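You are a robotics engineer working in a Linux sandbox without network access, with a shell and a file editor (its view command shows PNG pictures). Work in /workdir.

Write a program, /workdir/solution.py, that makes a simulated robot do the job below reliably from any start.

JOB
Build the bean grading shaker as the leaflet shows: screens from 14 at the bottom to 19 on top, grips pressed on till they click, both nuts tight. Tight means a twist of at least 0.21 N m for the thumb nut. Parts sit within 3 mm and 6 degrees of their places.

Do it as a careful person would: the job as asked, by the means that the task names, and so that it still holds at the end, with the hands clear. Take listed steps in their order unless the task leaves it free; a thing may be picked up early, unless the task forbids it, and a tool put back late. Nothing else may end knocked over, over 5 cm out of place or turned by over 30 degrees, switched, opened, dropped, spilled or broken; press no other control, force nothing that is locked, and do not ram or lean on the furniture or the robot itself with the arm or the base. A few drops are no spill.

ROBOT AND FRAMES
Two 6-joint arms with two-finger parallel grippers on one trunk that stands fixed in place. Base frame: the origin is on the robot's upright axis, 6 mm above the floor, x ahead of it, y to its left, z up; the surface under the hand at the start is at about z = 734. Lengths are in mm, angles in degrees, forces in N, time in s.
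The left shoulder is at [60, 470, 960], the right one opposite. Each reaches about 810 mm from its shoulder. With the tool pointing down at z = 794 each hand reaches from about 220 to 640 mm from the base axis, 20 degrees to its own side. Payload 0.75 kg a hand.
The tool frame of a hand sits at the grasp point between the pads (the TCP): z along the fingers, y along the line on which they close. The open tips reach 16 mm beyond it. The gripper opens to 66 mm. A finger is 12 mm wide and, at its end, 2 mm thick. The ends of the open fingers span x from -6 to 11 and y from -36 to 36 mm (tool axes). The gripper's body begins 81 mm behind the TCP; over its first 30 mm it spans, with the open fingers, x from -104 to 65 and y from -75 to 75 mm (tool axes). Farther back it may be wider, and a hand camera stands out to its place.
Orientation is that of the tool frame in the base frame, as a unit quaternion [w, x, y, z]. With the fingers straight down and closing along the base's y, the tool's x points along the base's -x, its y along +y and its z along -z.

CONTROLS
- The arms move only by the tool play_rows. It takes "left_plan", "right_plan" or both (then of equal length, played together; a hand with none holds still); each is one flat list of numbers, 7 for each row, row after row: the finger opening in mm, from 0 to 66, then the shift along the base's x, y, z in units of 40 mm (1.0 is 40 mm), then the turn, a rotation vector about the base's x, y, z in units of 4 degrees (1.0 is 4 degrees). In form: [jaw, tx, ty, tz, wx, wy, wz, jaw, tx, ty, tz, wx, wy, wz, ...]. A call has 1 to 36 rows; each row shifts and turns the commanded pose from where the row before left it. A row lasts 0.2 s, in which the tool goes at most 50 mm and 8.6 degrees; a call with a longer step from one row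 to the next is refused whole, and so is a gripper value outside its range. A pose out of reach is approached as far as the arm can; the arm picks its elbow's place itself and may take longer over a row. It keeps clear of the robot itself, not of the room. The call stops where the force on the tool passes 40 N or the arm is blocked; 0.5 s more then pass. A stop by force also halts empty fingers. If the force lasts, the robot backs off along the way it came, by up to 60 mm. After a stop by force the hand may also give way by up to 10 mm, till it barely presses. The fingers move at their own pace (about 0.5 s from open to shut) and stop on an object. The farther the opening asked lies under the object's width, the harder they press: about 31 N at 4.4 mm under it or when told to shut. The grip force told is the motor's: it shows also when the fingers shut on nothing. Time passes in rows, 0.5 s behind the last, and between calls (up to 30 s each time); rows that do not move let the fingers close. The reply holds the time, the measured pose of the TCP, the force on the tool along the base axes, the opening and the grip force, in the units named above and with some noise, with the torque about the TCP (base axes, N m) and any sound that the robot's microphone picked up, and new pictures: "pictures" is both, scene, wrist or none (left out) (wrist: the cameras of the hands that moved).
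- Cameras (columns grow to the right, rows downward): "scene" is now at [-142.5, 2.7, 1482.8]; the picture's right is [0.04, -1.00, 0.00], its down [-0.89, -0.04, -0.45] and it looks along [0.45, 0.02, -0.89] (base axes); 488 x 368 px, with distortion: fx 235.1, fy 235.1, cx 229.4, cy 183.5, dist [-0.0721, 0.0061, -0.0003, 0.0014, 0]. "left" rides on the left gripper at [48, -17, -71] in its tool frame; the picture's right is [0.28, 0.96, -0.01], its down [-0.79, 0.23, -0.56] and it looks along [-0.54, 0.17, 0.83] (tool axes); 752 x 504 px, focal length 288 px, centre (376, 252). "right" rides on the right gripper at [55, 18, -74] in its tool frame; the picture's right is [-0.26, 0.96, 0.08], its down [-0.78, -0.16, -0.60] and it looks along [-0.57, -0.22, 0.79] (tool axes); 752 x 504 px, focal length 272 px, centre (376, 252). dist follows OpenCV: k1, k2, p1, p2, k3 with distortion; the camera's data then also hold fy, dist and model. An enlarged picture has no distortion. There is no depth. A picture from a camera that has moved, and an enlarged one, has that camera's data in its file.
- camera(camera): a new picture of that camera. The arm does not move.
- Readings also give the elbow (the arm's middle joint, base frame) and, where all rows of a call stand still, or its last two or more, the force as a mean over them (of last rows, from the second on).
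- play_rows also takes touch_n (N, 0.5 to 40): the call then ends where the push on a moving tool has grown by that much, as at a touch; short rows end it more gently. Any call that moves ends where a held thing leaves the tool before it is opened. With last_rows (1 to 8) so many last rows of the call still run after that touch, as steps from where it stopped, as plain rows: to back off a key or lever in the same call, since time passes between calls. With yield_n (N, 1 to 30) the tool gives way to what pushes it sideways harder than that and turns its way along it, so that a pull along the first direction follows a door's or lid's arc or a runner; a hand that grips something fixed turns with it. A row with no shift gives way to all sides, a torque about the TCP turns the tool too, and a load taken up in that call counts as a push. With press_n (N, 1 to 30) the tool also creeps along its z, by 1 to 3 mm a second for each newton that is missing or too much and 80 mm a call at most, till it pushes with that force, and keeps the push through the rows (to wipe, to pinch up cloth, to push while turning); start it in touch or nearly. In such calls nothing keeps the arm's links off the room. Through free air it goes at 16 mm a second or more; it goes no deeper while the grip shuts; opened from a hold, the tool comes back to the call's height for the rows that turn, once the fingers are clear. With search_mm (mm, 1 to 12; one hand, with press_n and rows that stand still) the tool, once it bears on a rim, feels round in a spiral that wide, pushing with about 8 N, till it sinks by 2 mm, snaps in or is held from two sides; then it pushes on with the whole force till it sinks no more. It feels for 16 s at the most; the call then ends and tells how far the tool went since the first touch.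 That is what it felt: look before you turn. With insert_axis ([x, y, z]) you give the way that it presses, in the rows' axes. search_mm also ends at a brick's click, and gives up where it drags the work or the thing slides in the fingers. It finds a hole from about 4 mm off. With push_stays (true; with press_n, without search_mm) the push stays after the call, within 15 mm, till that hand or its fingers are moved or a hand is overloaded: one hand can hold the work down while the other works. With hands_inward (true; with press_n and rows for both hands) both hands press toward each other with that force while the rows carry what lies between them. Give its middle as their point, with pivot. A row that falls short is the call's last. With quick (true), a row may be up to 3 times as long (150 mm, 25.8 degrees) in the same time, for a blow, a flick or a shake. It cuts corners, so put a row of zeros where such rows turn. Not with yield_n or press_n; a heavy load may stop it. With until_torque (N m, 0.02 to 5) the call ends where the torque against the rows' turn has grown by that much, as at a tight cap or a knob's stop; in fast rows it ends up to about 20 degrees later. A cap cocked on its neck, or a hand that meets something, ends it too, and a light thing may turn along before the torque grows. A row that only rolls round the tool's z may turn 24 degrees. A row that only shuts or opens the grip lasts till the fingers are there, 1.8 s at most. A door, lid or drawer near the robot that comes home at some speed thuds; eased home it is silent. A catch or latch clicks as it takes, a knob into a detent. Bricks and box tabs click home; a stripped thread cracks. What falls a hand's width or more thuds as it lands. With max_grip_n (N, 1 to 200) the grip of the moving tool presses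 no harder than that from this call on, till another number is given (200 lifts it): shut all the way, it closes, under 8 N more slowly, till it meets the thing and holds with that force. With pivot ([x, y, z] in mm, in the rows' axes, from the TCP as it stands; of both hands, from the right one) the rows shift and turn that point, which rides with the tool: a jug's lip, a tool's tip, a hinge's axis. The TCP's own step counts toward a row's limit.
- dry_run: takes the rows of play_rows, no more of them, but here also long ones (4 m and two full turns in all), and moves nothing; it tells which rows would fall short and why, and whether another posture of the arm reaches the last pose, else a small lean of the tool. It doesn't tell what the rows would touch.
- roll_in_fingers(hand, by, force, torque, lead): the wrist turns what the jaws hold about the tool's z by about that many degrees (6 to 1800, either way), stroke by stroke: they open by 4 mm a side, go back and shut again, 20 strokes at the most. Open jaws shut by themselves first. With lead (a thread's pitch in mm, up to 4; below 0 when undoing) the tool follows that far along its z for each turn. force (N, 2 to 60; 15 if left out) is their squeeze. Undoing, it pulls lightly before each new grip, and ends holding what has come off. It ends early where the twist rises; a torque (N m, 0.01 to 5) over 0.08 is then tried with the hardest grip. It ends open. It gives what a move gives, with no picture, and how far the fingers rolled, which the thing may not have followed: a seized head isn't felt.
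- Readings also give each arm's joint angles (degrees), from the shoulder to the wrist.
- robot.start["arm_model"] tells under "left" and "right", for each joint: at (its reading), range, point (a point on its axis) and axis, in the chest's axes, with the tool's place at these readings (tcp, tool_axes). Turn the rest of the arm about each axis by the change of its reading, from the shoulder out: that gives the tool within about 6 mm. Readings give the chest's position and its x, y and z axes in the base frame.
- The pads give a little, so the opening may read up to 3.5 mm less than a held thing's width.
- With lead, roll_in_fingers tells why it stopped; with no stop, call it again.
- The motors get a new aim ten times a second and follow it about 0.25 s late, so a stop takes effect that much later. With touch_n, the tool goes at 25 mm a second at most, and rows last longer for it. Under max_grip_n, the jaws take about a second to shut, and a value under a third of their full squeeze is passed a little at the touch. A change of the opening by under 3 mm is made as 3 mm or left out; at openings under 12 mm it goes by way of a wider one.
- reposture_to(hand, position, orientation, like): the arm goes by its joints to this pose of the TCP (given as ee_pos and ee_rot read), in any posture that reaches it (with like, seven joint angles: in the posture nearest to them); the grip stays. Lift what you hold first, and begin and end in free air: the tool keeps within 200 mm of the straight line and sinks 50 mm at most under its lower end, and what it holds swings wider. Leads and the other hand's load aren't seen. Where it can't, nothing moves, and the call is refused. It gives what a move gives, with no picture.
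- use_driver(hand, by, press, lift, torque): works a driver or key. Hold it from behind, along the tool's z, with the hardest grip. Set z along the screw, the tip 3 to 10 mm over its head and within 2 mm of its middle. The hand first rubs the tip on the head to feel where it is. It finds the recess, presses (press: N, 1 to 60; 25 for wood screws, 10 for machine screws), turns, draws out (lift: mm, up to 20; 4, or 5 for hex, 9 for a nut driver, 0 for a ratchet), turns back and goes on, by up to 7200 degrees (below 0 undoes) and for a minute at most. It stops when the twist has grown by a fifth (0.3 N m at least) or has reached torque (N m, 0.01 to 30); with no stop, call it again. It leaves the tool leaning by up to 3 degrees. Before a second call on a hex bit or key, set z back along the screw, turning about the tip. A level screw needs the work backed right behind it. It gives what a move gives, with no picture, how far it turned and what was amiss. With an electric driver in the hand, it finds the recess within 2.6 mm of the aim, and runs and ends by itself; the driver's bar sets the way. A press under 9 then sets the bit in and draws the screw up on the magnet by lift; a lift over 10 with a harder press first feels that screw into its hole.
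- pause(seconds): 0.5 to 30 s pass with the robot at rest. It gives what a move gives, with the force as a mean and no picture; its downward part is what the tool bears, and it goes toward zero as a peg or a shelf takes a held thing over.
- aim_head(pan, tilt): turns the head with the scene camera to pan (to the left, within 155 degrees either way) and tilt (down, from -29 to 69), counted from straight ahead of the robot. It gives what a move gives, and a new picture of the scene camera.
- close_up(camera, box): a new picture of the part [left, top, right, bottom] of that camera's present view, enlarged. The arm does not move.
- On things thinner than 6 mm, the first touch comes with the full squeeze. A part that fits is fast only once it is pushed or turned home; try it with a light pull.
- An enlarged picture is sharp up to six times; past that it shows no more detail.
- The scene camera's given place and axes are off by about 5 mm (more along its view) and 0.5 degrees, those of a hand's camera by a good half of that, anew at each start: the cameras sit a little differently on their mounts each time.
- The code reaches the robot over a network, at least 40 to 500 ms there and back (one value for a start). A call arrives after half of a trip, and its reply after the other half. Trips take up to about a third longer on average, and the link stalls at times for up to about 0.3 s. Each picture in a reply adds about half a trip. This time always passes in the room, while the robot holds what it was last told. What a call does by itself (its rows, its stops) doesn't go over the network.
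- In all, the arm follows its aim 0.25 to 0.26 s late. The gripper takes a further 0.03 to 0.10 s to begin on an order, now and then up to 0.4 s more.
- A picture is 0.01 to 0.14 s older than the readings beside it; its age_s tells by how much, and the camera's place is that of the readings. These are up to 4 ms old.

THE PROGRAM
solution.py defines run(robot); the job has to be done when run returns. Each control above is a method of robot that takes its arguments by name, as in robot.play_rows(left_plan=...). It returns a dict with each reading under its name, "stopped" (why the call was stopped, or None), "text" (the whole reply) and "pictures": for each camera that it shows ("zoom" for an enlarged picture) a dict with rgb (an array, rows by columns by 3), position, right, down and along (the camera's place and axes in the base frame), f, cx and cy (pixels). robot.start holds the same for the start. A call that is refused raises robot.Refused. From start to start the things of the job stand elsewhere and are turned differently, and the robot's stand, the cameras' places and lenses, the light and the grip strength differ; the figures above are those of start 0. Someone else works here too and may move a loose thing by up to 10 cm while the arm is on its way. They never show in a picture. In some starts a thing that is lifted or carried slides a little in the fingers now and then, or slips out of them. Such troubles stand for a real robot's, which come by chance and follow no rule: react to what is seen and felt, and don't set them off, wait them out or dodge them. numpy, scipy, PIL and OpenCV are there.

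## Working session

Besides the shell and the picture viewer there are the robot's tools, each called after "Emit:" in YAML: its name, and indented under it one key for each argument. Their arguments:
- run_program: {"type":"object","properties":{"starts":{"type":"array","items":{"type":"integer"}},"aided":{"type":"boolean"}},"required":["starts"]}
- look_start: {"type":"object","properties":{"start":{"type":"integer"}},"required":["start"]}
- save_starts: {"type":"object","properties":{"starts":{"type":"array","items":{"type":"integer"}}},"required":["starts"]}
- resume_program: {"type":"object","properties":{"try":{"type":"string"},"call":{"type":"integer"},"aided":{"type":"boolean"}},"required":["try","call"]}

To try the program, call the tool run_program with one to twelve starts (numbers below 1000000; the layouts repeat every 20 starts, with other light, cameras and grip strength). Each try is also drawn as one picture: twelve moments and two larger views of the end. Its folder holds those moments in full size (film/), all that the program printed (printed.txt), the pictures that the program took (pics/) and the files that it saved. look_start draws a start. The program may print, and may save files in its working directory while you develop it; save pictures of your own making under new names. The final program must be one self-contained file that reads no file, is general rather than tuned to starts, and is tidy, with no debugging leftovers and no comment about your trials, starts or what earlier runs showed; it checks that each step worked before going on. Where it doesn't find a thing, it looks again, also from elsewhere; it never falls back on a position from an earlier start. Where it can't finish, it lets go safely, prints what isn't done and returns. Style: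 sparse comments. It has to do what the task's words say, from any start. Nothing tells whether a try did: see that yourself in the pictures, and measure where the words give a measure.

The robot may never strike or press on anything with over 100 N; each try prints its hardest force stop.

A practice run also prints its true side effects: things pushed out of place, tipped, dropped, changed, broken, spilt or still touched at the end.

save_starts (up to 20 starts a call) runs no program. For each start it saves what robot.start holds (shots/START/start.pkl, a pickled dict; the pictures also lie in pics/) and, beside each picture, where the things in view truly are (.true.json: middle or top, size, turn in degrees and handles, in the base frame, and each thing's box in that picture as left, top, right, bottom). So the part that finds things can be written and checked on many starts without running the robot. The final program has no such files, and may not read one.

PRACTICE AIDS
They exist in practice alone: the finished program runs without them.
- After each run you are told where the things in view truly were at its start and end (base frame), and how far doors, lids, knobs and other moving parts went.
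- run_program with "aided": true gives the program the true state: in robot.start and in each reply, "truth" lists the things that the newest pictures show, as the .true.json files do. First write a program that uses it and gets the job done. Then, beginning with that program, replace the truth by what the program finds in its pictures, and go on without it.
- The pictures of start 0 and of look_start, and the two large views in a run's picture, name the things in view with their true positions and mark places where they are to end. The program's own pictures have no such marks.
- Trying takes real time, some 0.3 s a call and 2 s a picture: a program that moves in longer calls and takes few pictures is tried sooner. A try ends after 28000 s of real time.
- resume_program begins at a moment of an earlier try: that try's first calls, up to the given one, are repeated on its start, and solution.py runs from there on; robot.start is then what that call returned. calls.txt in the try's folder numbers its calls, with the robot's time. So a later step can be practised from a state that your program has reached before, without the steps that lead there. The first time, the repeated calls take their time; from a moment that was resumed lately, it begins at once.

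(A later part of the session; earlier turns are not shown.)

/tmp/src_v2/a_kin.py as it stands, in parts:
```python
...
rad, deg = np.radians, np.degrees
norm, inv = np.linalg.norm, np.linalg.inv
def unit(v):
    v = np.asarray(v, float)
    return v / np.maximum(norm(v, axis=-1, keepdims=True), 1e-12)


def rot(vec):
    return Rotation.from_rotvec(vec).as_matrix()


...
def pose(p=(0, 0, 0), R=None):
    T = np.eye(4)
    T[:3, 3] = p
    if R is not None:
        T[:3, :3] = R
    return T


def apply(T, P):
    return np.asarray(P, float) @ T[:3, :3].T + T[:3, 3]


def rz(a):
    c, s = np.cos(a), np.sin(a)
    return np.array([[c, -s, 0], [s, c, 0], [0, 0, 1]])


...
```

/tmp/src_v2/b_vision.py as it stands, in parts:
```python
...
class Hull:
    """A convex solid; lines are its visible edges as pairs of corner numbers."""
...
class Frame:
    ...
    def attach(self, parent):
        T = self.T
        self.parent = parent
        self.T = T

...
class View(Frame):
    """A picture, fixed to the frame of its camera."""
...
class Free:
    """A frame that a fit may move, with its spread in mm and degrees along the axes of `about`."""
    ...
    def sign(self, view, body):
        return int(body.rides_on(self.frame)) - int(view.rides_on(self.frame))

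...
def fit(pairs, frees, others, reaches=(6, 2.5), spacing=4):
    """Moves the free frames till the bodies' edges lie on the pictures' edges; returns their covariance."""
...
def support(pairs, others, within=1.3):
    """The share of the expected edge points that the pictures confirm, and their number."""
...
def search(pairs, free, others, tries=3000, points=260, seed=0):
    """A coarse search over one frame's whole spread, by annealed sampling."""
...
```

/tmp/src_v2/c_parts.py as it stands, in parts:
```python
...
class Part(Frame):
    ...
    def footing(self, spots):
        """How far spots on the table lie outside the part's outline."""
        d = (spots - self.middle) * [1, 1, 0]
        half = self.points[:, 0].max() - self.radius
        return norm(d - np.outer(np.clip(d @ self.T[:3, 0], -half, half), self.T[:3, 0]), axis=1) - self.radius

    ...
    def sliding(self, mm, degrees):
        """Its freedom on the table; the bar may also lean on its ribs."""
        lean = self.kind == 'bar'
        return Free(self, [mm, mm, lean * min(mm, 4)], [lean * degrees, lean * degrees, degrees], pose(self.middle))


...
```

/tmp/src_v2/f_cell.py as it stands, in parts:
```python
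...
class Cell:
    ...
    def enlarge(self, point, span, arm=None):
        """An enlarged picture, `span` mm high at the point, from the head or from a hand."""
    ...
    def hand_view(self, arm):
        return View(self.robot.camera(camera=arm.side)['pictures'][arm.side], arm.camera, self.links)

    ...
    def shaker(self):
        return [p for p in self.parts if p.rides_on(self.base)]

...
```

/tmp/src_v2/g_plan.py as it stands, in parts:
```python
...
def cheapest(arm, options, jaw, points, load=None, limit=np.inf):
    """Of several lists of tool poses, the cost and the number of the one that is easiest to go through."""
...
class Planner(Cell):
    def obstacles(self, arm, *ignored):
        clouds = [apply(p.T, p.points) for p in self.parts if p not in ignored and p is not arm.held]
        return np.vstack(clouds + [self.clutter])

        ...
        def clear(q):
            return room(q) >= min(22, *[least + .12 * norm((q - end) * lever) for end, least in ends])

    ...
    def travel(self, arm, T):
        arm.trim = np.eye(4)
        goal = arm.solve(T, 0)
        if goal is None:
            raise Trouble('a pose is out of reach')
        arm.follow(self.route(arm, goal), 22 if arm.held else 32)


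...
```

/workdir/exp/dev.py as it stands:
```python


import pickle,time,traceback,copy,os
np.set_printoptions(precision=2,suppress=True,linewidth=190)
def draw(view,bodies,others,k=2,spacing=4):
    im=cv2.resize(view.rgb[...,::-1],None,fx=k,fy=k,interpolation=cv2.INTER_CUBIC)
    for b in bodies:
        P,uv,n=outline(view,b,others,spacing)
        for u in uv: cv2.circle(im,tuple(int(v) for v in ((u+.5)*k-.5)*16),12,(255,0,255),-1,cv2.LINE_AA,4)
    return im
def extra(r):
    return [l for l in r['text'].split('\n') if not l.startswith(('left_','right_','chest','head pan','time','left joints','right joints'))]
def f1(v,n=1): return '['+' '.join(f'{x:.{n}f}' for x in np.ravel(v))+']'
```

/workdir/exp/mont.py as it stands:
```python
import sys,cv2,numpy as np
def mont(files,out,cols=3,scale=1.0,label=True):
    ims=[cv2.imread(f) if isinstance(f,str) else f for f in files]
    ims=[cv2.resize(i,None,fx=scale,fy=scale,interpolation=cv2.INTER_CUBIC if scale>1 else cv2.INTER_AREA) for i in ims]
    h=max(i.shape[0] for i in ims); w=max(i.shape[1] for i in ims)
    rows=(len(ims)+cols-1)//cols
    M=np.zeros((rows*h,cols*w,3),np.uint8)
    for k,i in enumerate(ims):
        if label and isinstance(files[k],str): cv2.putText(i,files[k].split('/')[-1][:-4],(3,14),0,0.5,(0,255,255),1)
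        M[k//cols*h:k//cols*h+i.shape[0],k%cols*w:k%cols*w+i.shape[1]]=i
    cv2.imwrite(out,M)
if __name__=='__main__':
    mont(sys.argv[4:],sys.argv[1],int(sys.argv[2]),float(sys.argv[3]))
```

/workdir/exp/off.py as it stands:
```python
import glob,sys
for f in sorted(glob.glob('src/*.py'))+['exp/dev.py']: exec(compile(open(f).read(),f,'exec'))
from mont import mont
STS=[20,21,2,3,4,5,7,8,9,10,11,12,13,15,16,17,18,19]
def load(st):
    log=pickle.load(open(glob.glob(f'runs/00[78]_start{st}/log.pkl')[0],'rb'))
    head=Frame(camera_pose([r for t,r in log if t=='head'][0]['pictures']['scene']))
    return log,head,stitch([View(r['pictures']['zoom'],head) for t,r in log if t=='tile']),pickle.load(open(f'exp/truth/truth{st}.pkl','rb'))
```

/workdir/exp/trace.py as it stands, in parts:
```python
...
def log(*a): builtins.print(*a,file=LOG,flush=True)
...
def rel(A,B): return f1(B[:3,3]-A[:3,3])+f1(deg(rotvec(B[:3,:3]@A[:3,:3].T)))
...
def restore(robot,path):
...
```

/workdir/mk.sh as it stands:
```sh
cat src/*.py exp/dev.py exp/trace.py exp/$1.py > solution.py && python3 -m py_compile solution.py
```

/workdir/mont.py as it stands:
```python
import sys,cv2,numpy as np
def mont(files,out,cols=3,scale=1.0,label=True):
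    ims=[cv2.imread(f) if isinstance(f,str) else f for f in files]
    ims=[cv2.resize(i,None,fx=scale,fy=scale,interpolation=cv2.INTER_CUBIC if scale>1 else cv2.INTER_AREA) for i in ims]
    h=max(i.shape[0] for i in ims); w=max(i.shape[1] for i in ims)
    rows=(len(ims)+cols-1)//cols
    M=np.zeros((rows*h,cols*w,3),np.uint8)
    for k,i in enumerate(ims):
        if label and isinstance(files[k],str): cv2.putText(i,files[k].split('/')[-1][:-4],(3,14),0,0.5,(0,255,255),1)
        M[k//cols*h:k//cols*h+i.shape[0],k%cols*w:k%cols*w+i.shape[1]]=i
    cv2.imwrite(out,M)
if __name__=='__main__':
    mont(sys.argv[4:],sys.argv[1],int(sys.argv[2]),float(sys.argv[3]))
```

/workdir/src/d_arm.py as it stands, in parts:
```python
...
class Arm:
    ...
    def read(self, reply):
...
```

```bash
cd /workdir && awk '/^#69[0-9]|^#70[0-9]|^#71[0-4]|^#85[0-9]|^#86[0-9]|^#87[0-5]/' runs/023_start22/log.txt | cut -c1-200; grep STACK runs/023_start22/log.txt | sed -n '32,40p'
```

```text
#690 see 0.99 tool [-0.1 0 -0.1][0 0 0] part [-0.1 0 -0.6][-0.1 -0.1 0] base [0.1 0] SEAT [-0.1 0 0.4] [-0.1 0.1] [401 98 1019] yaw 88.0 tilt 0
#691  shut 25.9 32.7
#692  push 2 miss [0.4 -0.2 1.9][-0.2 -0.1 0.2] F [8 -8 6] t6 0.07 w 25.9
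#695 see 0.99 tool [0.1 0 0][0 0.1 0] part [-0.1 0 -0.5][0 -0.1 0] base [-0.1 0] SEAT [-0.1 0 -0.1] [-0.1 0] [401 98 1018] yaw -63.0 tilt 0
#696  shut 25.9 32.5
#697 NOTE play_rows ['stopped in row 12 (left hand): the torque grew by the amount asked; the commanded pose is now the measured one'] [26.0, [401.1, 94.5, 1029.2]]
#697 TROUBLE stopped in row 12 (left hand): the torque grew by the amount asked; th <play<follow<screw<bring<mount
#701 see 0.99 tool [0 -0.1 0][0.1 0 -0.1] part [-0.1 0 -0.3][0 0 0] base [0 0.1] SEAT [-0.1 0 -0.4] [0 0] [401 98 1018] yaw -116.0 tilt 0
#702  settle 1 [-0.4 0 -1.3][-0.1 0.1 0] q [-48 33 48 2 99 2] b 0.2
#703  shut 26.3 33.5
#704 NOTE play_rows ['stopped in row 7 (left hand): the torque grew by the amount asked; the commanded pose is now the measured one'] [26.0, [402.3, 95.3, 1026.6]]
#704 TROUBLE stopped in row 7 (left hand): the torque grew by the amount asked; the <play<follow<screw<bring<mount
#708 see 0.98 tool [0.1 -0.1 -0.2][0 -0.1 0] part [-0.1 0 -0.1][0 -0.1 0] base [0 0] SEAT [-0.1 0 -0.5] [-0.1 0] [401 98 1018] yaw -119.0 tilt 0
#709  shut 26.2 33.4
#710 NOTE play_rows ['stopped in row 3 (left hand): the torque grew by the amount asked; the commanded pose is now the measured one'] [26.3, [403.0, 95.4, 1027.0]]
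#710 TROUBLE stopped in row 3 (left hand): the torque grew by the amount asked; the <play<follow<screw<bring<mount
#714 see 0.98 tool [0 0 0.7][0 0 0] part [0 0 0][0 -0.1 0] base [0 0] SEAT [-0.1 -0.1 -0.5] [-0.2 0.1] [401 98 1018] yaw -119.0 tilt 0
#852 see 1.00 tool [0 -0.1 0.1][-0.1 0 0] part [0.2 0.1 -0.4][-0.2 0 0] base [0 0.1] SEAT [0.2 0.1 0.9] [0 0.2] [404 -39 1018] yaw -28.0 tilt 0
#853  shut 26.5 33.0
#854 NOTE play_rows ['stopped in row 25 (right hand): the held thing left the tool; the commanded pose is now the measured one'] [0.0, [391.8, -41.6, 1019.9]]
#854 TROUBLE stopped in row 25 (right hand): the held thing left the tool; the comm <play<follow<screw<bring<mount
#862 see 0.99 tool [-0.3 0.1 0.4][-0.1 -0.3 -0.2] part [0 0 0.2][-0.2 0.1 0] base [0.5 0] SEAT [0 0 1.1] [0.1 0.2] [406 -40 1018] yaw -52.0 tilt 0
#864  settle 2 [-1.1 0 0.2][0.1 -0.3 0.2] q [38 34 51 37 89 -73] b 0.4
#865  shut 26.2 33.2
#866 NOTE play_rows ['stopped in row 3 (right hand): the torque grew by the amount asked; the commanded pose is now the measured one'] [26.0, [408.8, -46.9, 1043.9]]
#866 TROUBLE stopped in row 3 (right hand): the torque grew by the amount asked; th <play<follow<screw<bring<mount
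#870 see 1.00 tool [0 0.2 0.5][-0.1 0.1 0] part [0 0 0.2][-0.2 0 0] base [0 -0.1] SEAT [0 0 1.3] [0 0.2] [406 -40 1018] yaw -53.0 tilt 0
#871  shut 26.3 32.7
#872 NOTE play_rows ['stopped in row 3 (right hand): the torque grew by the amount asked; the commanded pose is now the measured one'] [26.2, [408.5, -46.8, 1043.8]]
#872 TROUBLE stopped in row 3 (right hand): the torque grew by the amount asked; th <play<follow<screw<bring<mount
   STACK [-0.2 -0.7]96 [-1.0 6.1]62 [-0.2 0.9]60 [406 28 964] yaw -141.0 tilt 0 [407 28 880] yaw -92.0 tilt 0
   STACK [-0.2 -0.7]95 [-0.9 5.9]60 [-0.2 0.9]62 [406 27 964] yaw -141.0 tilt 0 [407 28 880] yaw -92.0 tilt 0
   STACK [-0.3 -0.7]96 [-1.0 6.1]59 [-0.2 0.8]70 [406 27 964] yaw -141.0 tilt 0 [407 28 880] yaw -92.0 tilt 0
   STACK [-1.6 -0.2]94 [-0.5 5.9]81 [-0.5 0.6]48 [405 27 964] yaw -140.0 tilt 0 [408 27 880] yaw -91.0 tilt 0
   STACK [-1.5 -0.1]91 [-1.8 6.0]69 [-0.9 0.6]53 [405 27 964] yaw -140.0 tilt 0 [408 27 880] yaw -92.0 tilt 0
   STACK [-1.6 -0.2]91 [-0.8 5.9]79 [-1.1 0.7]50 [406 27 964] yaw -140.0 tilt 0 [408 27 880] yaw -92.0 tilt 0
   STACK [-1.7 -0.2]91 [-2.0 6.2]71 [-1.1 0.6]51 [406 27 964] yaw -140.0 tilt 0 [408 27 880] yaw -92.0 tilt 0
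   STACK [-1.7 -0.1]91 [-0.9 6.1]81 [-1.1 0.5]55 [406 27 964] yaw -140.0 tilt 0 [408 27 880] yaw -92.0 tilt 0
   STACK [-1.6 0.3]91 [-2.0 6.2]65 [-1.1 0.4]60 [406 27 964] yaw -140.0 tilt 0 [408 27 880] yaw -92.0 tilt 0
```

```bash
cd /workdir && sed -n '/STEP 10/,/STEP 11/p' runs/022_start34/log.txt | cut -c1-170 | head -62
```

```text
#430 STEP 10 clamp bar (t739 w726 pics 188 base [454.3 96.9])
#430 PICK [316 45] l -24
#432 see 0.95 tool [-0.7 0 0.8][-0.2 0.6 0] part [-0.6 -0.9 -0.4][-1.1 1.4 0] base [0 0] 
#434 see 0.98 tool [0.3 0 -0.7][0 0 0] part [0.2 -0.4 -0.4][0 0.3 0] base [-0.2 0] 
#436  push 0 miss [-1.0 1.2 0.4][0.3 0.1 0.2] F [-1 1 4] t6 0.03 w 44.4
#437  push 0 miss [0.7 -1.9 3.6][-0.5 -0.3 -0.2] F [-3 4 4] t6 0.01 w 44.4
#439  settle 2 [0.1 -0.7 0.7][0 -0.1 0.2] q [-60 59 51 1 90 6] b 0.2
#440  shut 25.2 32.0
#442 see 0.98 tool [-0.2 0.1 1.1][0 0.3 0] part [0.5 0.1 0.2][-0.1 -0.5 -0.2] base [-0.1 0] 
#446 see 0.97 tool [2.2 -0.2 0.3][0.1 0.3 0.1] part [0.1 -0.4 -3.5][-0.4 -0.9 0.2] base [0.1 -0.1] SEAT [1.9 -0.9 65.6] [-0.1 0] 
#449 see 0.96 tool [0.6 0.1 -0.2][-0.1 0.2 0.2] part [0.1 -0.2 -0.2][0.2 -0.1 0] base [0.5 0.2] SEAT [-0.1 -0.5 50.3] [0.4 -0.4] 
#453  settle 4 [-0.2 0.2 -0.3][0.2 -0.2 -0.2] q [-37 25 59 -17 82 -129] b 0.5
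#454  push 0 miss [0 0.3 5.3][-0.3 -0.5 0.1] F [16 -12 7] t6 0.03 w 25.2
#456 see 0.95 tool [0 0.1 -0.3][0 0.1 0.2] part [0.1 -0.1 0.1][0.4 -0.3 0] base [-0.1 0] SEAT [0.3 0.1 42.2] [-0.7 -0.1] 
#461 see 0.96 tool [0.1 0.2 0.1][0 0 0.2] part [0 0.1 -0.1][0.1 0.1 0] base [-0.1 0] SEAT [0.1 0.4 51.7] [-0.1 0.3] 
#465  settle 4 [0.4 -0.9 -0.4][0.1 0 -0.1] q [-37 25 59 -18 82 -128] b 0.2
#466  push 0 miss [-1.1 0.2 4.4][-0.1 -0.5 -0.3] F [16 -12 9] t6 -0.03 w 25.2
#468 see 0.95 tool [0.2 -0.3 -0.2][-0.1 0.1 0.2] part [0.1 0.3 0.3][1.1 -0.3 0] base [0.1 0] SEAT [-0.9 0.1 41.6] [-0.7 -0.8] 
#471 see 0.97 tool [0 0.4 -0.3][0 0.1 0.1] part [0 0 0][0.1 0.1 0] base [0 0] SEAT [-0.3 1.0 49.3] [-0.2 -0.2] 
#474  settle 3 [-0.3 0.4 -0.9][0.1 0.2 -0.1] q [-36 24 60 -19 81 -128] b 0.2
#475  push 0 miss [-0.1 0.8 4.1][-0.1 -0.3 0.3] F [10 -6 4] t6 0.07 w 25.2
#477 see 0.96 tool [0.1 -0.1 0.2][-0.1 0 0] part [0.1 0.2 0][1.2 -0.3 0] base [0 0] SEAT [0.2 0.9 41.5] [-0.5 -0.9] 
#480 see 0.96 tool [-0.1 0 -0.1][0.2 0 0.1] part [0 0 0][0 0.1 0] base [-0.2 0.1] SEAT [-0.1 0.4 50.7] [-0.1 -0.2] 
#483  settle 3 [0.1 0.3 -0.9][0 -0.1 -0.1] q [-36 23 62 -21 80 -126] b 0.2
#484  push 0 miss [0.3 -0.7 4.2][-0.7 -0.4 0] F [14 -9 10] t6 0.01 w 25.2
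#486 see 0.95 tool [0.2 -0.1 -0.1][0 -0.1 0.1] part [0 0.4 0.1][1.6 -0.1 0] base [0.2 -0.1] SEAT [0.1 0.1 41.4] [-0.5 -0.9] 
#489 see 0.98 tool [-0.2 -0.1 0][-0.1 0 0.1] part [0.1 -0.1 0.2][0.1 0.1 -0.2] base [-0.1 0.1] SEAT [0.3 -0.6 48.5] [0 0] 
#492  settle 3 [0.3 -0.2 -1.3][0.1 -0.1 0.1] q [-35 23 63 -22 78 -126] b 0.4
#493  push 0 miss [-0.3 0.3 5.6][-0.6 -0.7 -0.1] F [16 -11 6] t6 -0.07 w 25.2
#495 see 0.96 tool [0 -0.1 -0.1][-0.1 0 0] part [-0.1 0.1 -0.1][0.5 0 0] base [0 0] SEAT [0.4 0.2 42.7] [-0.7 0.2] 
#499 see 0.97 tool [0.4 0.1 0.1][0.1 -0.1 0.1] part [0.1 0 0.1][0 0 -0.1] base [0 0] SEAT [1.0 -0.7 51.7] [-0.1 0.1] 
#500  settle 1 [-0.5 0.1 -0.7][0 -0.1 -0.3] q [-35 23 64 -23 78 -125] b 0.2
#501  push 0 miss [0.1 -0.4 3.9][-0.4 -0.5 0.1] F [10 -5 9] t6 -0.03 w 25.2
#502  push 0 miss [0.6 -1.0 13.0][-1.4 -1.0 0.2] F [10 -4 20] t6 -0.05 w 25.2
#504 see 0.95 tool [-0.7 0 -0.3][0 0.1 0] part [0 0.4 0.2][2.5 0.1 0] base [-0.2 -0.2] SEAT [1.3 -1.4 41.3] [-0.9 -1.1] 
#504 TROUBLE the clamp bar does not go on <insert<bring<mount<run<run
#508 see 0.96 tool [-0.5 0 0.2][0 -0.2 0.4] part [-1.2 1.3 -1.1][-1.7 1.3 0.2] base [0.5 0] 
#510  push 0 miss [-0.2 0.3 0][-0.1 0.1 0.1] F [-10 6 3] t6 0.03 w 25.2
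#511  push 0 miss [0.4 -0.6 1.5][-0.2 -0.3 0] F [-8 4 3] t6 -0.10 w 25.2
#516 SITS False [] [570 140 810] yaw 115.0 tilt 2
#522 PICK [578 142] l -32
#524 see 0.96 tool [-0.5 0 -0.1][0 0 0.2] part [1.0 -1.3 -2.9][0.5 -1.5 -0.5] base [0.2 0.2] 
#526 see 0.98 tool [0.5 -0.2 0.8][-0.1 -0.4 0] part [0.2 0 1.4][-0.5 0.5 0] base [0 0.1] 
#527  push 0 miss [1.4 0.5 1.8][-0.3 -0.3 0] F [-14 5 4] t6 -0.06 w 45.1
#528  push 0 miss [0.8 -0.4 1.5][-0.2 -0.1 0] F [-9 4 4] t6 -0.04 w 45.1
#530  settle 2 [0.2 -0.1 0.2][0.1 0.2 0] q [-25 49 78 -38 36 -108] b 0.2
#531  shut 25.2 31.9
#533 see 0.96 tool [-0.7 -0.1 0.1][0.4 -0.2 0] part [0.5 -0.1 0.4][-0.2 0.3 -0.1] base [0.5 0.5] 
#536 see 0.99 tool [0.3 -0.2 -0.3][0 -0.1 0.4] part [0.5 -0.4 -1.4][4.9 -0.3 -0.1] base [-0.9 -0.6] SEAT [3.0 -1.2 63.3] [0.5 -5.3] 
#539 see 0.96 tool [-0.1 0.2 0.2][0 0 -0.1] part [0 0.1 -0.1][-0.1 0.1 0] base [-0.2 0.2] SEAT [-0.3 0.5 51.8] [0.4 -0.4] 
#542  settle 3 [-0.2 0.2 -0.2][0.2 0 -0.2] q [-31 17 76 -32 70 -116] b 0.5
#543  push 0 miss [0.8 0.4 0.7][-0.4 -0.3 0.1] F [4 -2 2] t6 -0.04 w 25.2
#544  push 0 miss [0.7 0.6 1.0][-0.1 -0.5 0.1] F [-4 3 -2] t6 0.01 w 25.2
#545  push 0 miss [0.5 0.8 3.1][-0.4 -0.8 -0.1] F [4 -3 4] t6 -0.14 w 25.2
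#546  push 0 miss [0.7 0.9 4.6][-0.5 -0.8 0.2] F [2 -0 4] t6 -0.06 w 25.2
#548 see 0.95 tool [-0.6 -0.1 0][0.5 -0.3 0.3] part [-0.1 0.1 -0.3][1.6 0.7 0.1] base [-0.2 0] SEAT [0.8 1.0 14.5] [-0.5 -1.6] 
#551 see 0.96 tool [0.6 0 0.7][-0.1 0.2 0] part [0 0.4 -0.4][0 -0.4 0] base [0.3 0] SEAT [1.0 0.2 49.1] [-0.2 0.2] 
#555  settle 4 [0.4 0 1.9][-0.2 -0.2 0.1] q [-30 16 77 -34 68 -113] b 0.3
#556  push 0 miss [0.1 0.4 1.4][0 -0.3 0.3] F [3 -1 4] t6 0.08 w 25.2
#557  push 0 miss [0.3 1.3 1.6][0 -0.2 0.2] F [3 -2 4] t6 0.02 w 25.2
#558  push 0 miss [0.2 0.8 1.4][-0.1 -0.3 0.3] F [5 -2 4] t6 0.09 w 25.2
#559  push 0 miss [0.2 1.3 2.0][0.1 -0.4 0.2] F [2 -1 4] t6 0.00 w 25.2
```

```bash
cd /workdir && python3 - <<'EOF'
import cv2,pickle,numpy as np
ims=[]
for n in ('0449','0456'):
    d=pickle.load(open(f'runs/022_start34/o{n}.pkl','rb'))
    o=cv2.imread(f'runs/022_start34/o{n}.jpg')
    ims.append(o)
    for k,nm,c,T in d['parts']:
        if k in('bar','base'): print(n,nm,T[:3,3].round(1),np.degrees(np.arctan2(T[1,0],T[0,0])).round(2))
    print(d['scale'])
cv2.imwrite('/tmp/a.jpg',np.vstack(ims))
EOF
```

```text
0449 base [454.5  96.9 738. ] -85.66
0449 clamp bar [ 454.3   96.4 1034. ] 94.39
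1.0324925795722786
0456 base [454.4  96.9 738. ] -85.74
0456 clamp bar [ 454.8   97.  1025.9] 94.63
1.0324925795722786
```

View /tmp/a.jpg

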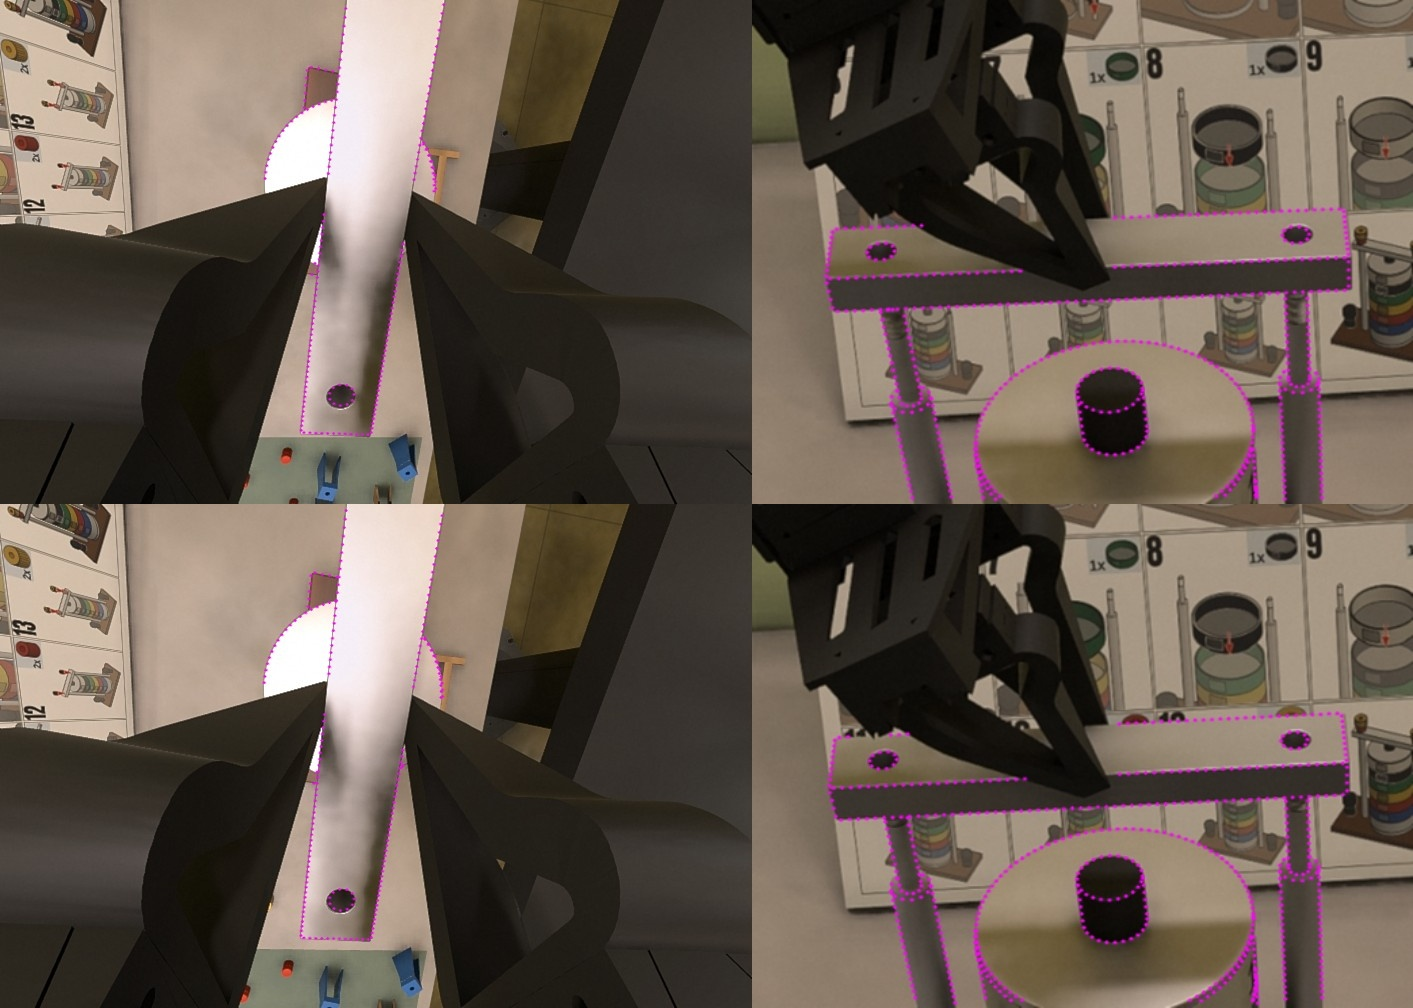

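```bash
cd /workdir && cat > exp/t15.py <<'EOF'
import glob,sys
exec(''.join(open(f).read() for f in sorted(glob.glob('src/*.py')))+open('exp/dev.py').read())
def load(path):
    d=pickle.load(open(path,'rb'))
    parts=[Part(k,n,c,d['scale'],T) for k,n,c,T in d['parts']]
    base=[p for p in parts if p.kind=='base'][0]; part=parts[d['i']]
    links=[Frame(T,None,[Hull(c) for c in cs]) for T,cs in d['links']]
    tool=links[0 if d['side']=='left' else 4]
    for p in parts:
        if p is not base and p is not part and base.footing(p.p[None])[0]<0: p.attach(base)
    views=[View(dict(rgb=cv2.imdecode(im,1),f=f,cx=c[0]+.5,cy=c[1]+.5),Frame(T),links) for im,f,c,T in d['views']]
    for v in views:
        if v.p[0]>0: v.parent.attach(tool)
    return parts,base,part,tool,views
if __name__=='__main__':
  for path in sys.argv[1:]:
    for mode in (0,1,2):
        parts,base,part,tool,views=load(path); part.attach(tool)
        stack=sorted([p for p in parts if p.parent is base and p.radius>20],key=lambda p:-p.p[2])
        frees=[Free(tool,2,.5,views[0].T),Free(part,3,[5,5,3],pose(part.middle)),base.sliding(1.5,.7)]+[Free(p,[1.5,1.5,.5],0) for p in stack[:[0,1,8][mode]]]
        C=fit(list(product(views,parts)),frees,parts,(6,4,2.5))
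        print(path[-18:],mode,'part',f1(part.p-base.p),'sd',f1(np.sqrt(np.diag(C))[:3],2),'stack',*[f1((p.p-base.p)[:2]) for p in stack[:8:2]],f1(stack[0].p[2]-base.p[2]),[support([(views[0],p)],parts,1.8)[1] for p in (base,stack[0])])
EOF
OPENBLAS_NUM_THREADS=1 python3 exp/t15.py runs/022_start34/o0446.pkl runs/022_start34/o0449.pkl runs/022_start34/o0456.pkl runs/022_start34/o0536.pkl runs/022_start34/o0548.pkl; grep SITS runs/022_start{22,26,34}/log.txt | head -60 | cut -c14-140 | grep -v False
```

```text
_start34/o0446.pkl 0 part [2.2 -0.9 311.1] sd [0.74 0.49 0.33] stack [1.7 -1.1] [0.8 -0.9] [-1.4 0.7] [-0.3 -0.9] [212.9] [23, 47]
_start34/o0446.pkl 1 part [1.9 -1.0 311.3] sd [0.77 0.52 0.35] stack [1.3 -1.2] [0.8 -0.9] [-1.4 0.7] [-0.3 -0.9] [213.3] [23, 47]
_start34/o0446.pkl 2 part [2.1 -0.9 311.1] sd [0.89 0.52 0.43] stack [1.4 -1.1] [0.8 -0.9] [-1.4 0.7] [-0.3 -0.9] [213.2] [23, 48]
_start34/o0449.pkl 0 part [0.1 -0.4 295.8] sd [0.69 0.43 0.30] stack [1.7 -1.1] [0.7 -0.9] [-1.3 0.7] [-0.3 -0.9] [212.9] [23, 58]
_start34/o0449.pkl 1 part [-0.0 -0.5 296.1] sd [0.71 0.45 0.31] stack [1.5 -1.2] [0.7 -0.9] [-1.3 0.7] [-0.3 -0.9] [213.3] [23, 59]
_start34/o0449.pkl 2 part [-0.1 -0.5 296.1] sd [0.79 0.45 0.37] stack [1.4 -1.2] [0.9 -1.2] [-1.3 0.7] [-0.3 -0.9] [213.3] [23, 59]
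_start34/o0456.pkl 0 part [0.4 0.2 287.8] sd [0.67 0.41 0.26] stack [1.7 -1.1] [0.7 -0.9] [-1.3 0.7] [-0.3 -0.9] [212.9] [21, 64]
_start34/o0456.pkl 1 part [0.3 0.1 288.1] sd [0.69 0.44 0.29] stack [1.5 -1.2] [0.7 -0.9] [-1.3 0.7] [-0.3 -0.9] [213.3] [21, 65]
_start34/o0456.pkl 2 part [0.2 0.1 288.0] sd [0.77 0.44 0.35] stack [1.4 -1.2] [1.1 -1.2] [-1.3 0.7] [-0.3 -0.9] [213.3] [22, 64]
_start34/o0536.pkl 0 part [2.9 -1.3 309.1] sd [0.62 0.45 0.32] stack [1.7 -1.1] [0.7 -0.9] [-1.3 0.7] [-0.3 -0.9] [212.9] [14, 54]
_start34/o0536.pkl 1 part [2.4 -1.3 309.4] sd [0.72 0.47 0.36] stack [1.3 -1.1] [0.7 -0.9] [-1.3 0.7] [-0.3 -0.9] [213.3] [15, 54]
_start34/o0536.pkl 2 part [2.9 -1.2 309.2] sd [0.81 0.47 0.42] stack [1.7 -1.1] [0.8 -0.9] [-1.3 0.7] [-0.3 -0.9] [213.1] [15, 54]
_start34/o0548.pkl 0 part [0.6 1.0 260.4] sd [0.51 0.51 0.28] stack [1.7 -1.1] [0.7 -0.9] [-1.3 0.7] [-0.3 -0.9] [212.9] [23, 96]
_start34/o0548.pkl 1 part [0.4 1.0 260.8] sd [0.52 0.45 0.26] stack [1.4 -1.3] [0.7 -0.9] [-1.3 0.7] [-0.3 -0.9] [213.7] [24, 97]
_start34/o0548.pkl 2 part [0.4 0.9 260.4] sd [0.57 0.45 0.32] stack [1.3 -1.3] [-0.4 -0.9] [-1.3 0.7] [-0.3 -0.9] [213.3] [23, 96]
t22/log.txt:#197 SITS True SEAT [-0.3 -0.6 0.4] [-0.4 0.4] [0.99] [402 30 773] yaw -91.0 tilt 0
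t22/log.txt:#233 SITS True SEAT [0.8 -0.5 -0.4] [-0.2 0] [0.97] [403 30 801] yaw -66.0 tilt 0
t22/log.txt:#273 SITS True SEAT [0.5 -0.8 0] [-0.1 0] [0.98] [403 29 829] yaw 126.0 tilt 0
t22/log.txt:#314 SITS True SEAT [-0.3 0.3 1.1] [-0.2 0] [0.99] [403 31 856] yaw 8.0 tilt 0
t22/log.txt:#353 SITS True SEAT [-0.7 1.1 0.8] [-0.1 -0.1] [0.98] [403 32 884] yaw -152.0 tilt 0
t22/log.txt:#388 SITS True SEAT [-0.3 0.6 1.4] [0 -0.1] [0.93] [404 31 911] yaw 6.0 tilt 0
t22/log.txt:#426 SITS True SEAT [0 1.6 -0.2] [-0.2 -0.1] [0.97] [403 32 939] yaw -130.0 tilt 0
t22/log.txt:#467 SITS True SEAT [2.5 -0.3 -1.9] [-0.3 0] [1.0] [403 30 964] yaw -138.0 tilt 0
t22/log.txt:#504 SITS True SEAT [-0.1 0.5 0] [-0.2 0.7] [0.98] [402 31 988] yaw -88.0 tilt 0
t22/log.txt:#540 SITS True SEAT [-0.1 0.5 -0.1] [-0.5 -0.1] [1.0] [401 98 1003] yaw 15.0 tilt 0
t22/log.txt:#578 SITS True SEAT [0.1 0.5 -0.2] [-0.7 0.2] [1.0] [404 -36 1003] yaw -163.0 tilt 0
t22/log.txt:#699 SITS True SEAT [-0.4 2.1 -4.3] [-0.7 0.3] [0.93] [391 100 1018] yaw -117.0 tilt 0
t26/log.txt:#160 SITS True SEAT [-1.1 -1.2 1.3] [-0.2 0.2] [0.97] [456 -2 773] yaw -133.0 tilt 0
t26/log.txt:#198 SITS True SEAT [-0.3 -1.4 -0.6] [-0.2 0.1] [0.95] [456 -2 800] yaw 35.0 tilt 0
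t26/log.txt:#234 SITS True SEAT [-0.2 -1.0 -0.4] [-0.2 0.1] [0.99] [456 -2 827] yaw 168.0 tilt 0
t26/log.txt:#289 SITS True SEAT [-0.3 -1.2 0.5] [-0.1 0] [0.99] [457 -2 855] yaw 40.0 tilt 0
t26/log.txt:#325 SITS True SEAT [-0.6 0.1 0.4] [-0.1 0] [0.98] [457 -1 882] yaw -45.0 tilt 0
t26/log.txt:#361 SITS True SEAT [-0.3 -0.1 -0.4] [-0.2 0] [0.93] [456 -1 910] yaw -151.0 tilt 0
t26/log.txt:#401 SITS True SEAT [0 -0.2 0] [-0.1 0] [0.96] [457 -1 937] yaw -128.0 tilt 0
t26/log.txt:#438 SITS True SEAT [1.6 -0.8 -0.6] [-0.2 -0.1] [0.99] [457 -2 962] yaw -14.0 tilt 0
t26/log.txt:#475 SITS True SEAT [0.1 -0.1 0.4] [-0.3 -0.2] [0.96] [457 -1 986] yaw -89.0 tilt 0
t26/log.txt:#514 SITS True SEAT [0 -0.1 0] [-0.3 -0.1] [0.99] [455 65 1001] yaw 109.0 tilt 0
t26/log.txt:#551 SITS True SEAT [0.1 0.3 -0.4] [-0.3 0.2] [0.97] [458 -67 1001] yaw -106.0 tilt 0
t34/log.txt:#158 SITS True SEAT [-1.3 0.2 0.6] [-0.2 -0.2] [0.98] [446 97 784] yaw -41.0 tilt 0
t34/log.txt:#196 SITS True SEAT [-0.3 -0.9 1.0] [-0.2 -0.1] [1.0] [448 96 811] yaw 32.0 tilt 0
t34/log.txt:#235 SITS True SEAT [-0.5 0.5 1.3] [-0.1 -0.1] [0.98] [448 97 839] yaw -177.0 tilt 0
t34/log.txt:#273 SITS True SEAT [-1.3 0.7 1.8] [-0.1 -0.1] [0.98] [447 97 867] yaw -111.0 tilt 0
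t34/log.txt:#312 SITS True SEAT [-1.2 -1.8 0.3] [-0.2 0] [0.96] [446 95 895] yaw 36.0 tilt 0
t34/log.txt:#348 SITS True SEAT [0.7 -0.9 0.4] [-0.2 -0.1] [0.92] [448 96 923] yaw -175.0 tilt 0
t34/log.txt:#385 SITS True SEAT [0.1 -0.8 0.7] [-0.2 -0.1] [0.97] [447 96 951] yaw -125.0 tilt 0
t34/log.txt:#424 SITS True SEAT [1.7 -1.2 -0.2] [-0.3 0.1] [0.99] [447 95 976] yaw 89.0 tilt 0
t34/log.txt:#567 SITS True SEAT [0 0 0.6] [-0.5 -0.2] [0.91] [446 97 1000] yaw 93.0 tilt 0
t34/log.txt:#606 SITS True SEAT [0 0.1 1.1] [-0.5 -0.1] [1.0] [442 164 1015] yaw 46.0 tilt 0
t34/log.txt:#646 SITS True SEAT [0 -0.4 0.6] [-0.4 -0.1] [1.0] [450 29 1015] yaw 76.0 tilt 0
```

```bash
cd /workdir && cat > exp/e12.py <<'EOF'

def run(robot):
    c=restore(robot,'/workdir/runs/022_start34/step10.pkl')
    d=pickle.load(open('/workdir/runs/022_start34/o0456.pkl','rb'))
    for p,(k,n,col,T) in zip(c.parts,d['parts']):
        if k=='base': p.T=T
    bar=[p for p in c.parts if p.kind=='bar'][0]; bar.T=d['parts'][d['i']][3]
    L,arm=c.arms
    L.read(robot.start); arm.read(robot.start); arm.aim=None
    for k,(eye,to) in enumerate([((-200,0,255),(0,0,283)),((-130,-110,270),(30,0,283))]):
        eye,to=apply(c.base.T,np.array([eye,to])*[np.sign(c.base.T[1,0]),np.sign(c.base.T[0,1]),1])
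        z=unit(to-eye); x=unit(np.cross(z,Z)); C=pose(eye,np.c_[x,np.cross(z,x),z])
        opts=[[C@pose(R=rot([rad(a),rad(b),0])@rz(rad(r)))@inv(arm.camera.local)] for r in range(0,360,15) for a in(-15,0,15) for b in (-20,0,20)]
        cost,i=cheapest(arm,opts,66,c.obstacles(arm)); print(cost,i,eye)
        if i is None: continue
        arm.jaw=66; c.travel(arm,opts[i][0])
        VIEWS.clear(); v=c.hand_view(arm)
        vs=[v]+[c.enlarge(apply(c.base.T,[s*67.7,0,285]),60,arm) for s in (-1,1)]
        fit(list(product(vs,c.shaker())),[Free(arm.tool,4,1.5,arm.camera.T)],c.parts,(14,8,4,2.5))
        T=bar.T; h=c.enlarge(bar.middle,135)
        fit(list(product(vs+[h],c.shaker()+[bar])),[Free(arm.tool,4,1.5,arm.camera.T),Free(bar,3,3)],c.parts,(14,8,4,2.5))
        print(rel(T,bar.T),f1(apply(inv(c.base.T)@bar.T,[[-67.7,0,0],[67.7,0,0]])))
        cv2.imwrite(f'side{k}.jpg',np.hstack([draw(v,c.parts,c.parts,1,12) for v in vs]))
        bar.T=T
EOF
sh mk.sh e12 && echo ok
```

```text
ok
```

Emit:
resume_program:
  try: "022_start34"
  call: 454
  aided: true

```text
start 34: the program ran to its end; ended at 800 s after 11 calls; force stops 0; side effects: sc bar is still touched; picture: runs/024_start34/film.png
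truly, at the start (base frame, mm): catch pan middle [386.0, -129.0, 765.0], turned -101.0 degrees; blue grading screen middle [562.0, 313.0, 765.0], turned -76.0 degrees; red grading screen middle [485.0, -216.0, 765.0], turned -85.0 degrees; yellow grading screen middle [582.0, 168.0, 765.0], turned 147.0 degrees; green grading screen middle [589.0, 15.0, 765.0], turned -72.0 degrees; black grading screen middle [436.0, 440.0, 765.0], turned -94.0 degrees; white grading screen middle [597.0, -103.0, 765.0], turned -89.0 degrees; shaker lid middle [316.0, 264.0, 763.0], turned -76.0 degrees; clamp bar middle [310.0, 45.0, 761.0], turned -64.0 degrees; rubber buffer middle [632.0, 437.0, 755.0], turned 78.0 degrees; rubber buffer middle [647.0, -180.0, 755.0], turned 96.0 degrees; thumb nut middle [513.0, 418.0, 755.0], turned -70.0 degrees; shaker grip middle [312.0, 404.0, 762.0], turned 53.0 degrees; thumb nut middle [681.0, -159.0, 755.0], turned -76.0 degrees; shaker grip middle [358.0, -271.0, 762.0], turned -137.0 degrees; wooden ribs middle [326.0, 78.0, 751.0], turned -84.0 degrees
truly, at the end (base frame, mm): catch pan middle [447.0, 96.0, 784.0], turned -41.0 degrees; blue grading screen middle [448.0, 96.0, 811.0], turned 32.0 degrees; red grading screen middle [447.0, 96.0, 839.0], turned -177.0 degrees; yellow grading screen middle [446.0, 95.0, 867.0], turned -111.0 degrees; green grading screen middle [447.0, 95.0, 895.0], turned 36.0 degrees; black grading screen middle [448.0, 95.0, 923.0], turned -175.0 degrees; white grading screen middle [447.0, 96.0, 951.0], turned -125.0 degrees; shaker lid middle [447.0, 95.0, 976.0], turned 89.0 degrees; clamp bar middle [445.0, 96.0, 1043.0], turned 94.0 degrees; rubber buffer middle [632.0, 437.0, 755.0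], turned 78.0 degrees; rubber buffer middle [647.0, -180.0, 755.0], turned 96.0 degrees; thumb nut middle [513.0, 418.0, 755.0], turned -70.0 degrees; shaker grip middle [441.0, 200.0, 790.0], turned 99.0 degrees; thumb nut middle [681.0, -159.0, 755.0], turned -76.0 degrees; shaker grip middle [453.0, -7.0, 790.0], turned -75.0 degrees; shaker base middle [447.0, 96.0, 891.0], turned -87.0 degrees
0 122 [ 469.27 -102.56  993.  ]
[-1.6 -0.3 1.2][0.2 0.3 0.3] [67.8 -0.5 288.7 -67.6 -2.1 289.5]
0.010401327250894566 145 [ 354.38  -40.91 1008.  ]
[-0.7 -0.5 0.2][-0.3 0.8 -0.3] [68.0 -0.3 288.3 -67.4 -0.5 288.0]
```

```bash
cd /workdir && python3 mont.py /tmp/a.jpg 1 0.8 runs/024_start34/side0.jpg runs/024_start34/side1.jpg
```

```text
(no output)
```

View /tmp/a.jpg

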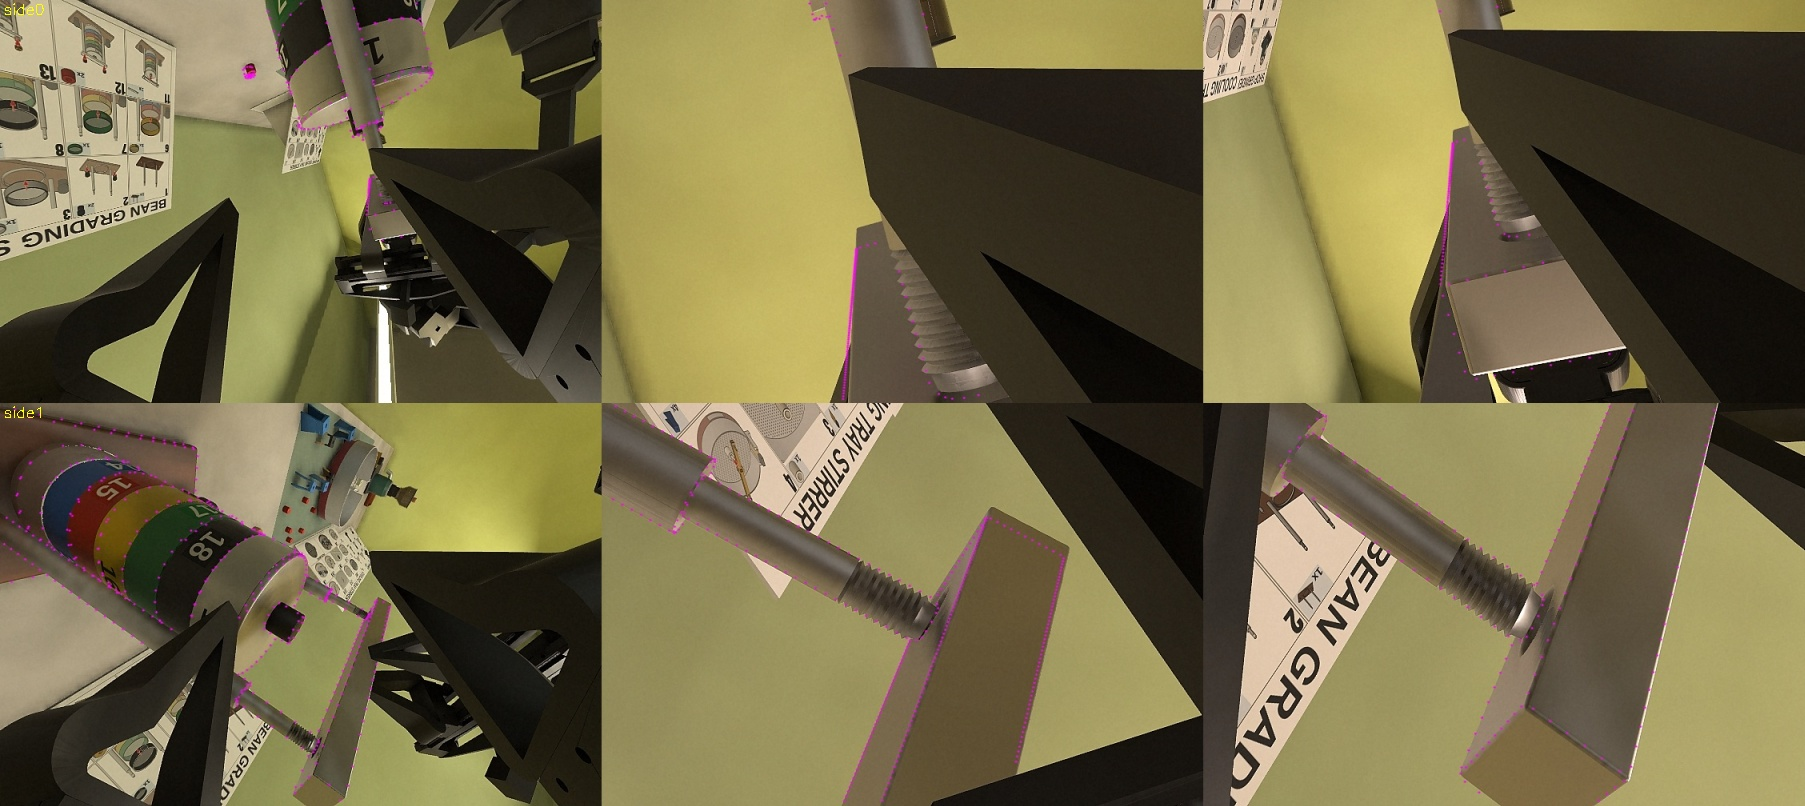

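```bash
cd /workdir && python3 - <<'EOF'
import glob,re,numpy as np
m=[]
for f in glob.glob('runs/0[12]*/log.txt'):
    inpick=False
    for l in open(f):
        if 'PICK' in l: inpick=True; pk=l
        elif 'shut' in l or 'TROUBLE' in l: inpick=False
        elif inpick and 'push 0 miss' in l:
            z=float(re.search(r'miss \[\S+ \S+ ([^\]]+)\]',l).group(1)); m.append(z)
            if z>3.5: print(f[5:16],pk.strip(),l.strip()[:70])
print(len(m),np.percentile(m,[1,10,50,90,99]))
EOF
cat exp/t10.py; cat exp/plan_all.sh
```

```text
022_start26 #240 PICK [684 174] l 44 #249  push 0 miss [0.5 -1.5 4.2][-0.3 -0.4 -0.5] F [-7 3 4] t6 -0.07 w
022_start34 #430 PICK [316 45] l -24 #437  push 0 miss [0.7 -1.9 3.6][-0.5 -0.3 -0.2] F [-3 4 4] t6 0.01 w 
022_start34 #762 PICK [688 -159] r 40 #774  push 0 miss [1.6 1.4 4.2][0.2 -0.6 0.2] F [-3 -2 5] t6 -0.07 w 4
109 [-0.792  0.2    0.9    2.22   4.152]
exec(open('exp/off.py').read())
class Fake:
    Refused=KeyError
    def __init__(s,log): s.start=log[0][1]; s.log=log
    def reposture_to(s,**k): return s.start
def world(st):
    log=pickle.load(open(glob.glob(f'runs/00[78]_start{st}/log.pkl')[0],'rb'))
    c=Planner(Fake(log)); s,ps,vs,C=pickle.load(open(f'/tmp/ba{st}.pkl','rb'))
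    c.scale=s; c.parts=[Part(k,n,col,s,T) for k,n,col,T in ps]; c.clutter,c.uneven=clutter(View(vs[0][0],Frame(vs[0][1])),c.parts); c.base=[p for p in c.parts if p.kind=='base'][0]; c.seats=seats_on(c.base)
    for a in c.arms: put(a,pose([330,470*a.sign,1080],rz(rad(-65*a.sign))@DOWN))
    return c
def put(a,T):
    a.q=a.solve(T,-5); a.tool.T=T; a.forearm.T=forearm_pose(T,a.q)
if __name__=='__main__':
  for st in [int(a) for a in sys.argv[1:]] or STS:
    c=world(st); out=[]; t0=time.time(); tr=0
    for seat in c.seats:
        part=min([p for p in c.parts if p.name==seat.name and p.parent is None],key=lambda p:p.p[1]*np.sign(seat.local[0,3]))
        cost,a,G=c.plan(part,seat)
        if cost>5:
            r=c.relay(part,seat,min(cost,30)-2.5)
            if r:
                out.append(f'[{cost:.0f} {r[0].side[0]}>{r[2][0,3]:.0f},{r[2][1,3]:.0f}]'); part.T=r[2]; cost,a,G=c.plan(part,seat)
        if a is None: out.append(f'{part.kind[:3]}:NONE')
        else:
            _,yaw=c.placing(a,part,G,seat); park=a.tool.T; t1=time.time(); n=''
            lean=deg(np.arccos(-G[2,2]))*np.sign(-G[2,0]); qs=a.solve(shifted(seat.over(seat.depth,yaw)@G,0))
            try:
                a.jaw=a.width=part.width+PLAY; T=shifted(part.T@G,HOVER*Z); n+=str(len(c.route(a,a.solve(T)))); put(a,T)
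                part.T=T@inv(G); part.attach(a.tool); a.held=part; a.jaw=a.width=part.width
                T=shifted(seat.over(0,yaw)@G,seat.approach(part)[0]); n+=str(len(c.route(a,a.solve(T))))
            except Trouble: n+='X'
            a.held=None; put(a,park); tr+=time.time()-t1
            out.append(f'{part.kind[:2]}:{a.side[0]}{lean:+.0f} {cost:.1f} e{deg(qs[2]):.0f} {n}')
        part.attach(c.base); part.T=seat.T; seat.part=part
    print(st,' | '.join(out),f'{time.time()-t0-tr:.0f}s {tr:.0f}s',len(c.clutter),flush=True)
export OPENBLAS_NUM_THREADS=1
(python3 exp/t10.py 20 21 2 3 4 5 7 8 9  > /tmp/a.txt 2>&1 &  python3 exp/t10.py 10 11 12 13 15 16 17 18 19 > /tmp/b.txt 2>&1; wait); cat /tmp/a.txt /tmp/b.txt | sed -E 's/ e[0-9]+ [0-9]+//g; s/ \| / /g; s/[a-z]{2}:[lr][-+][0-9]+ [0-3]\.[0-9] /. /g' | tail -30
```

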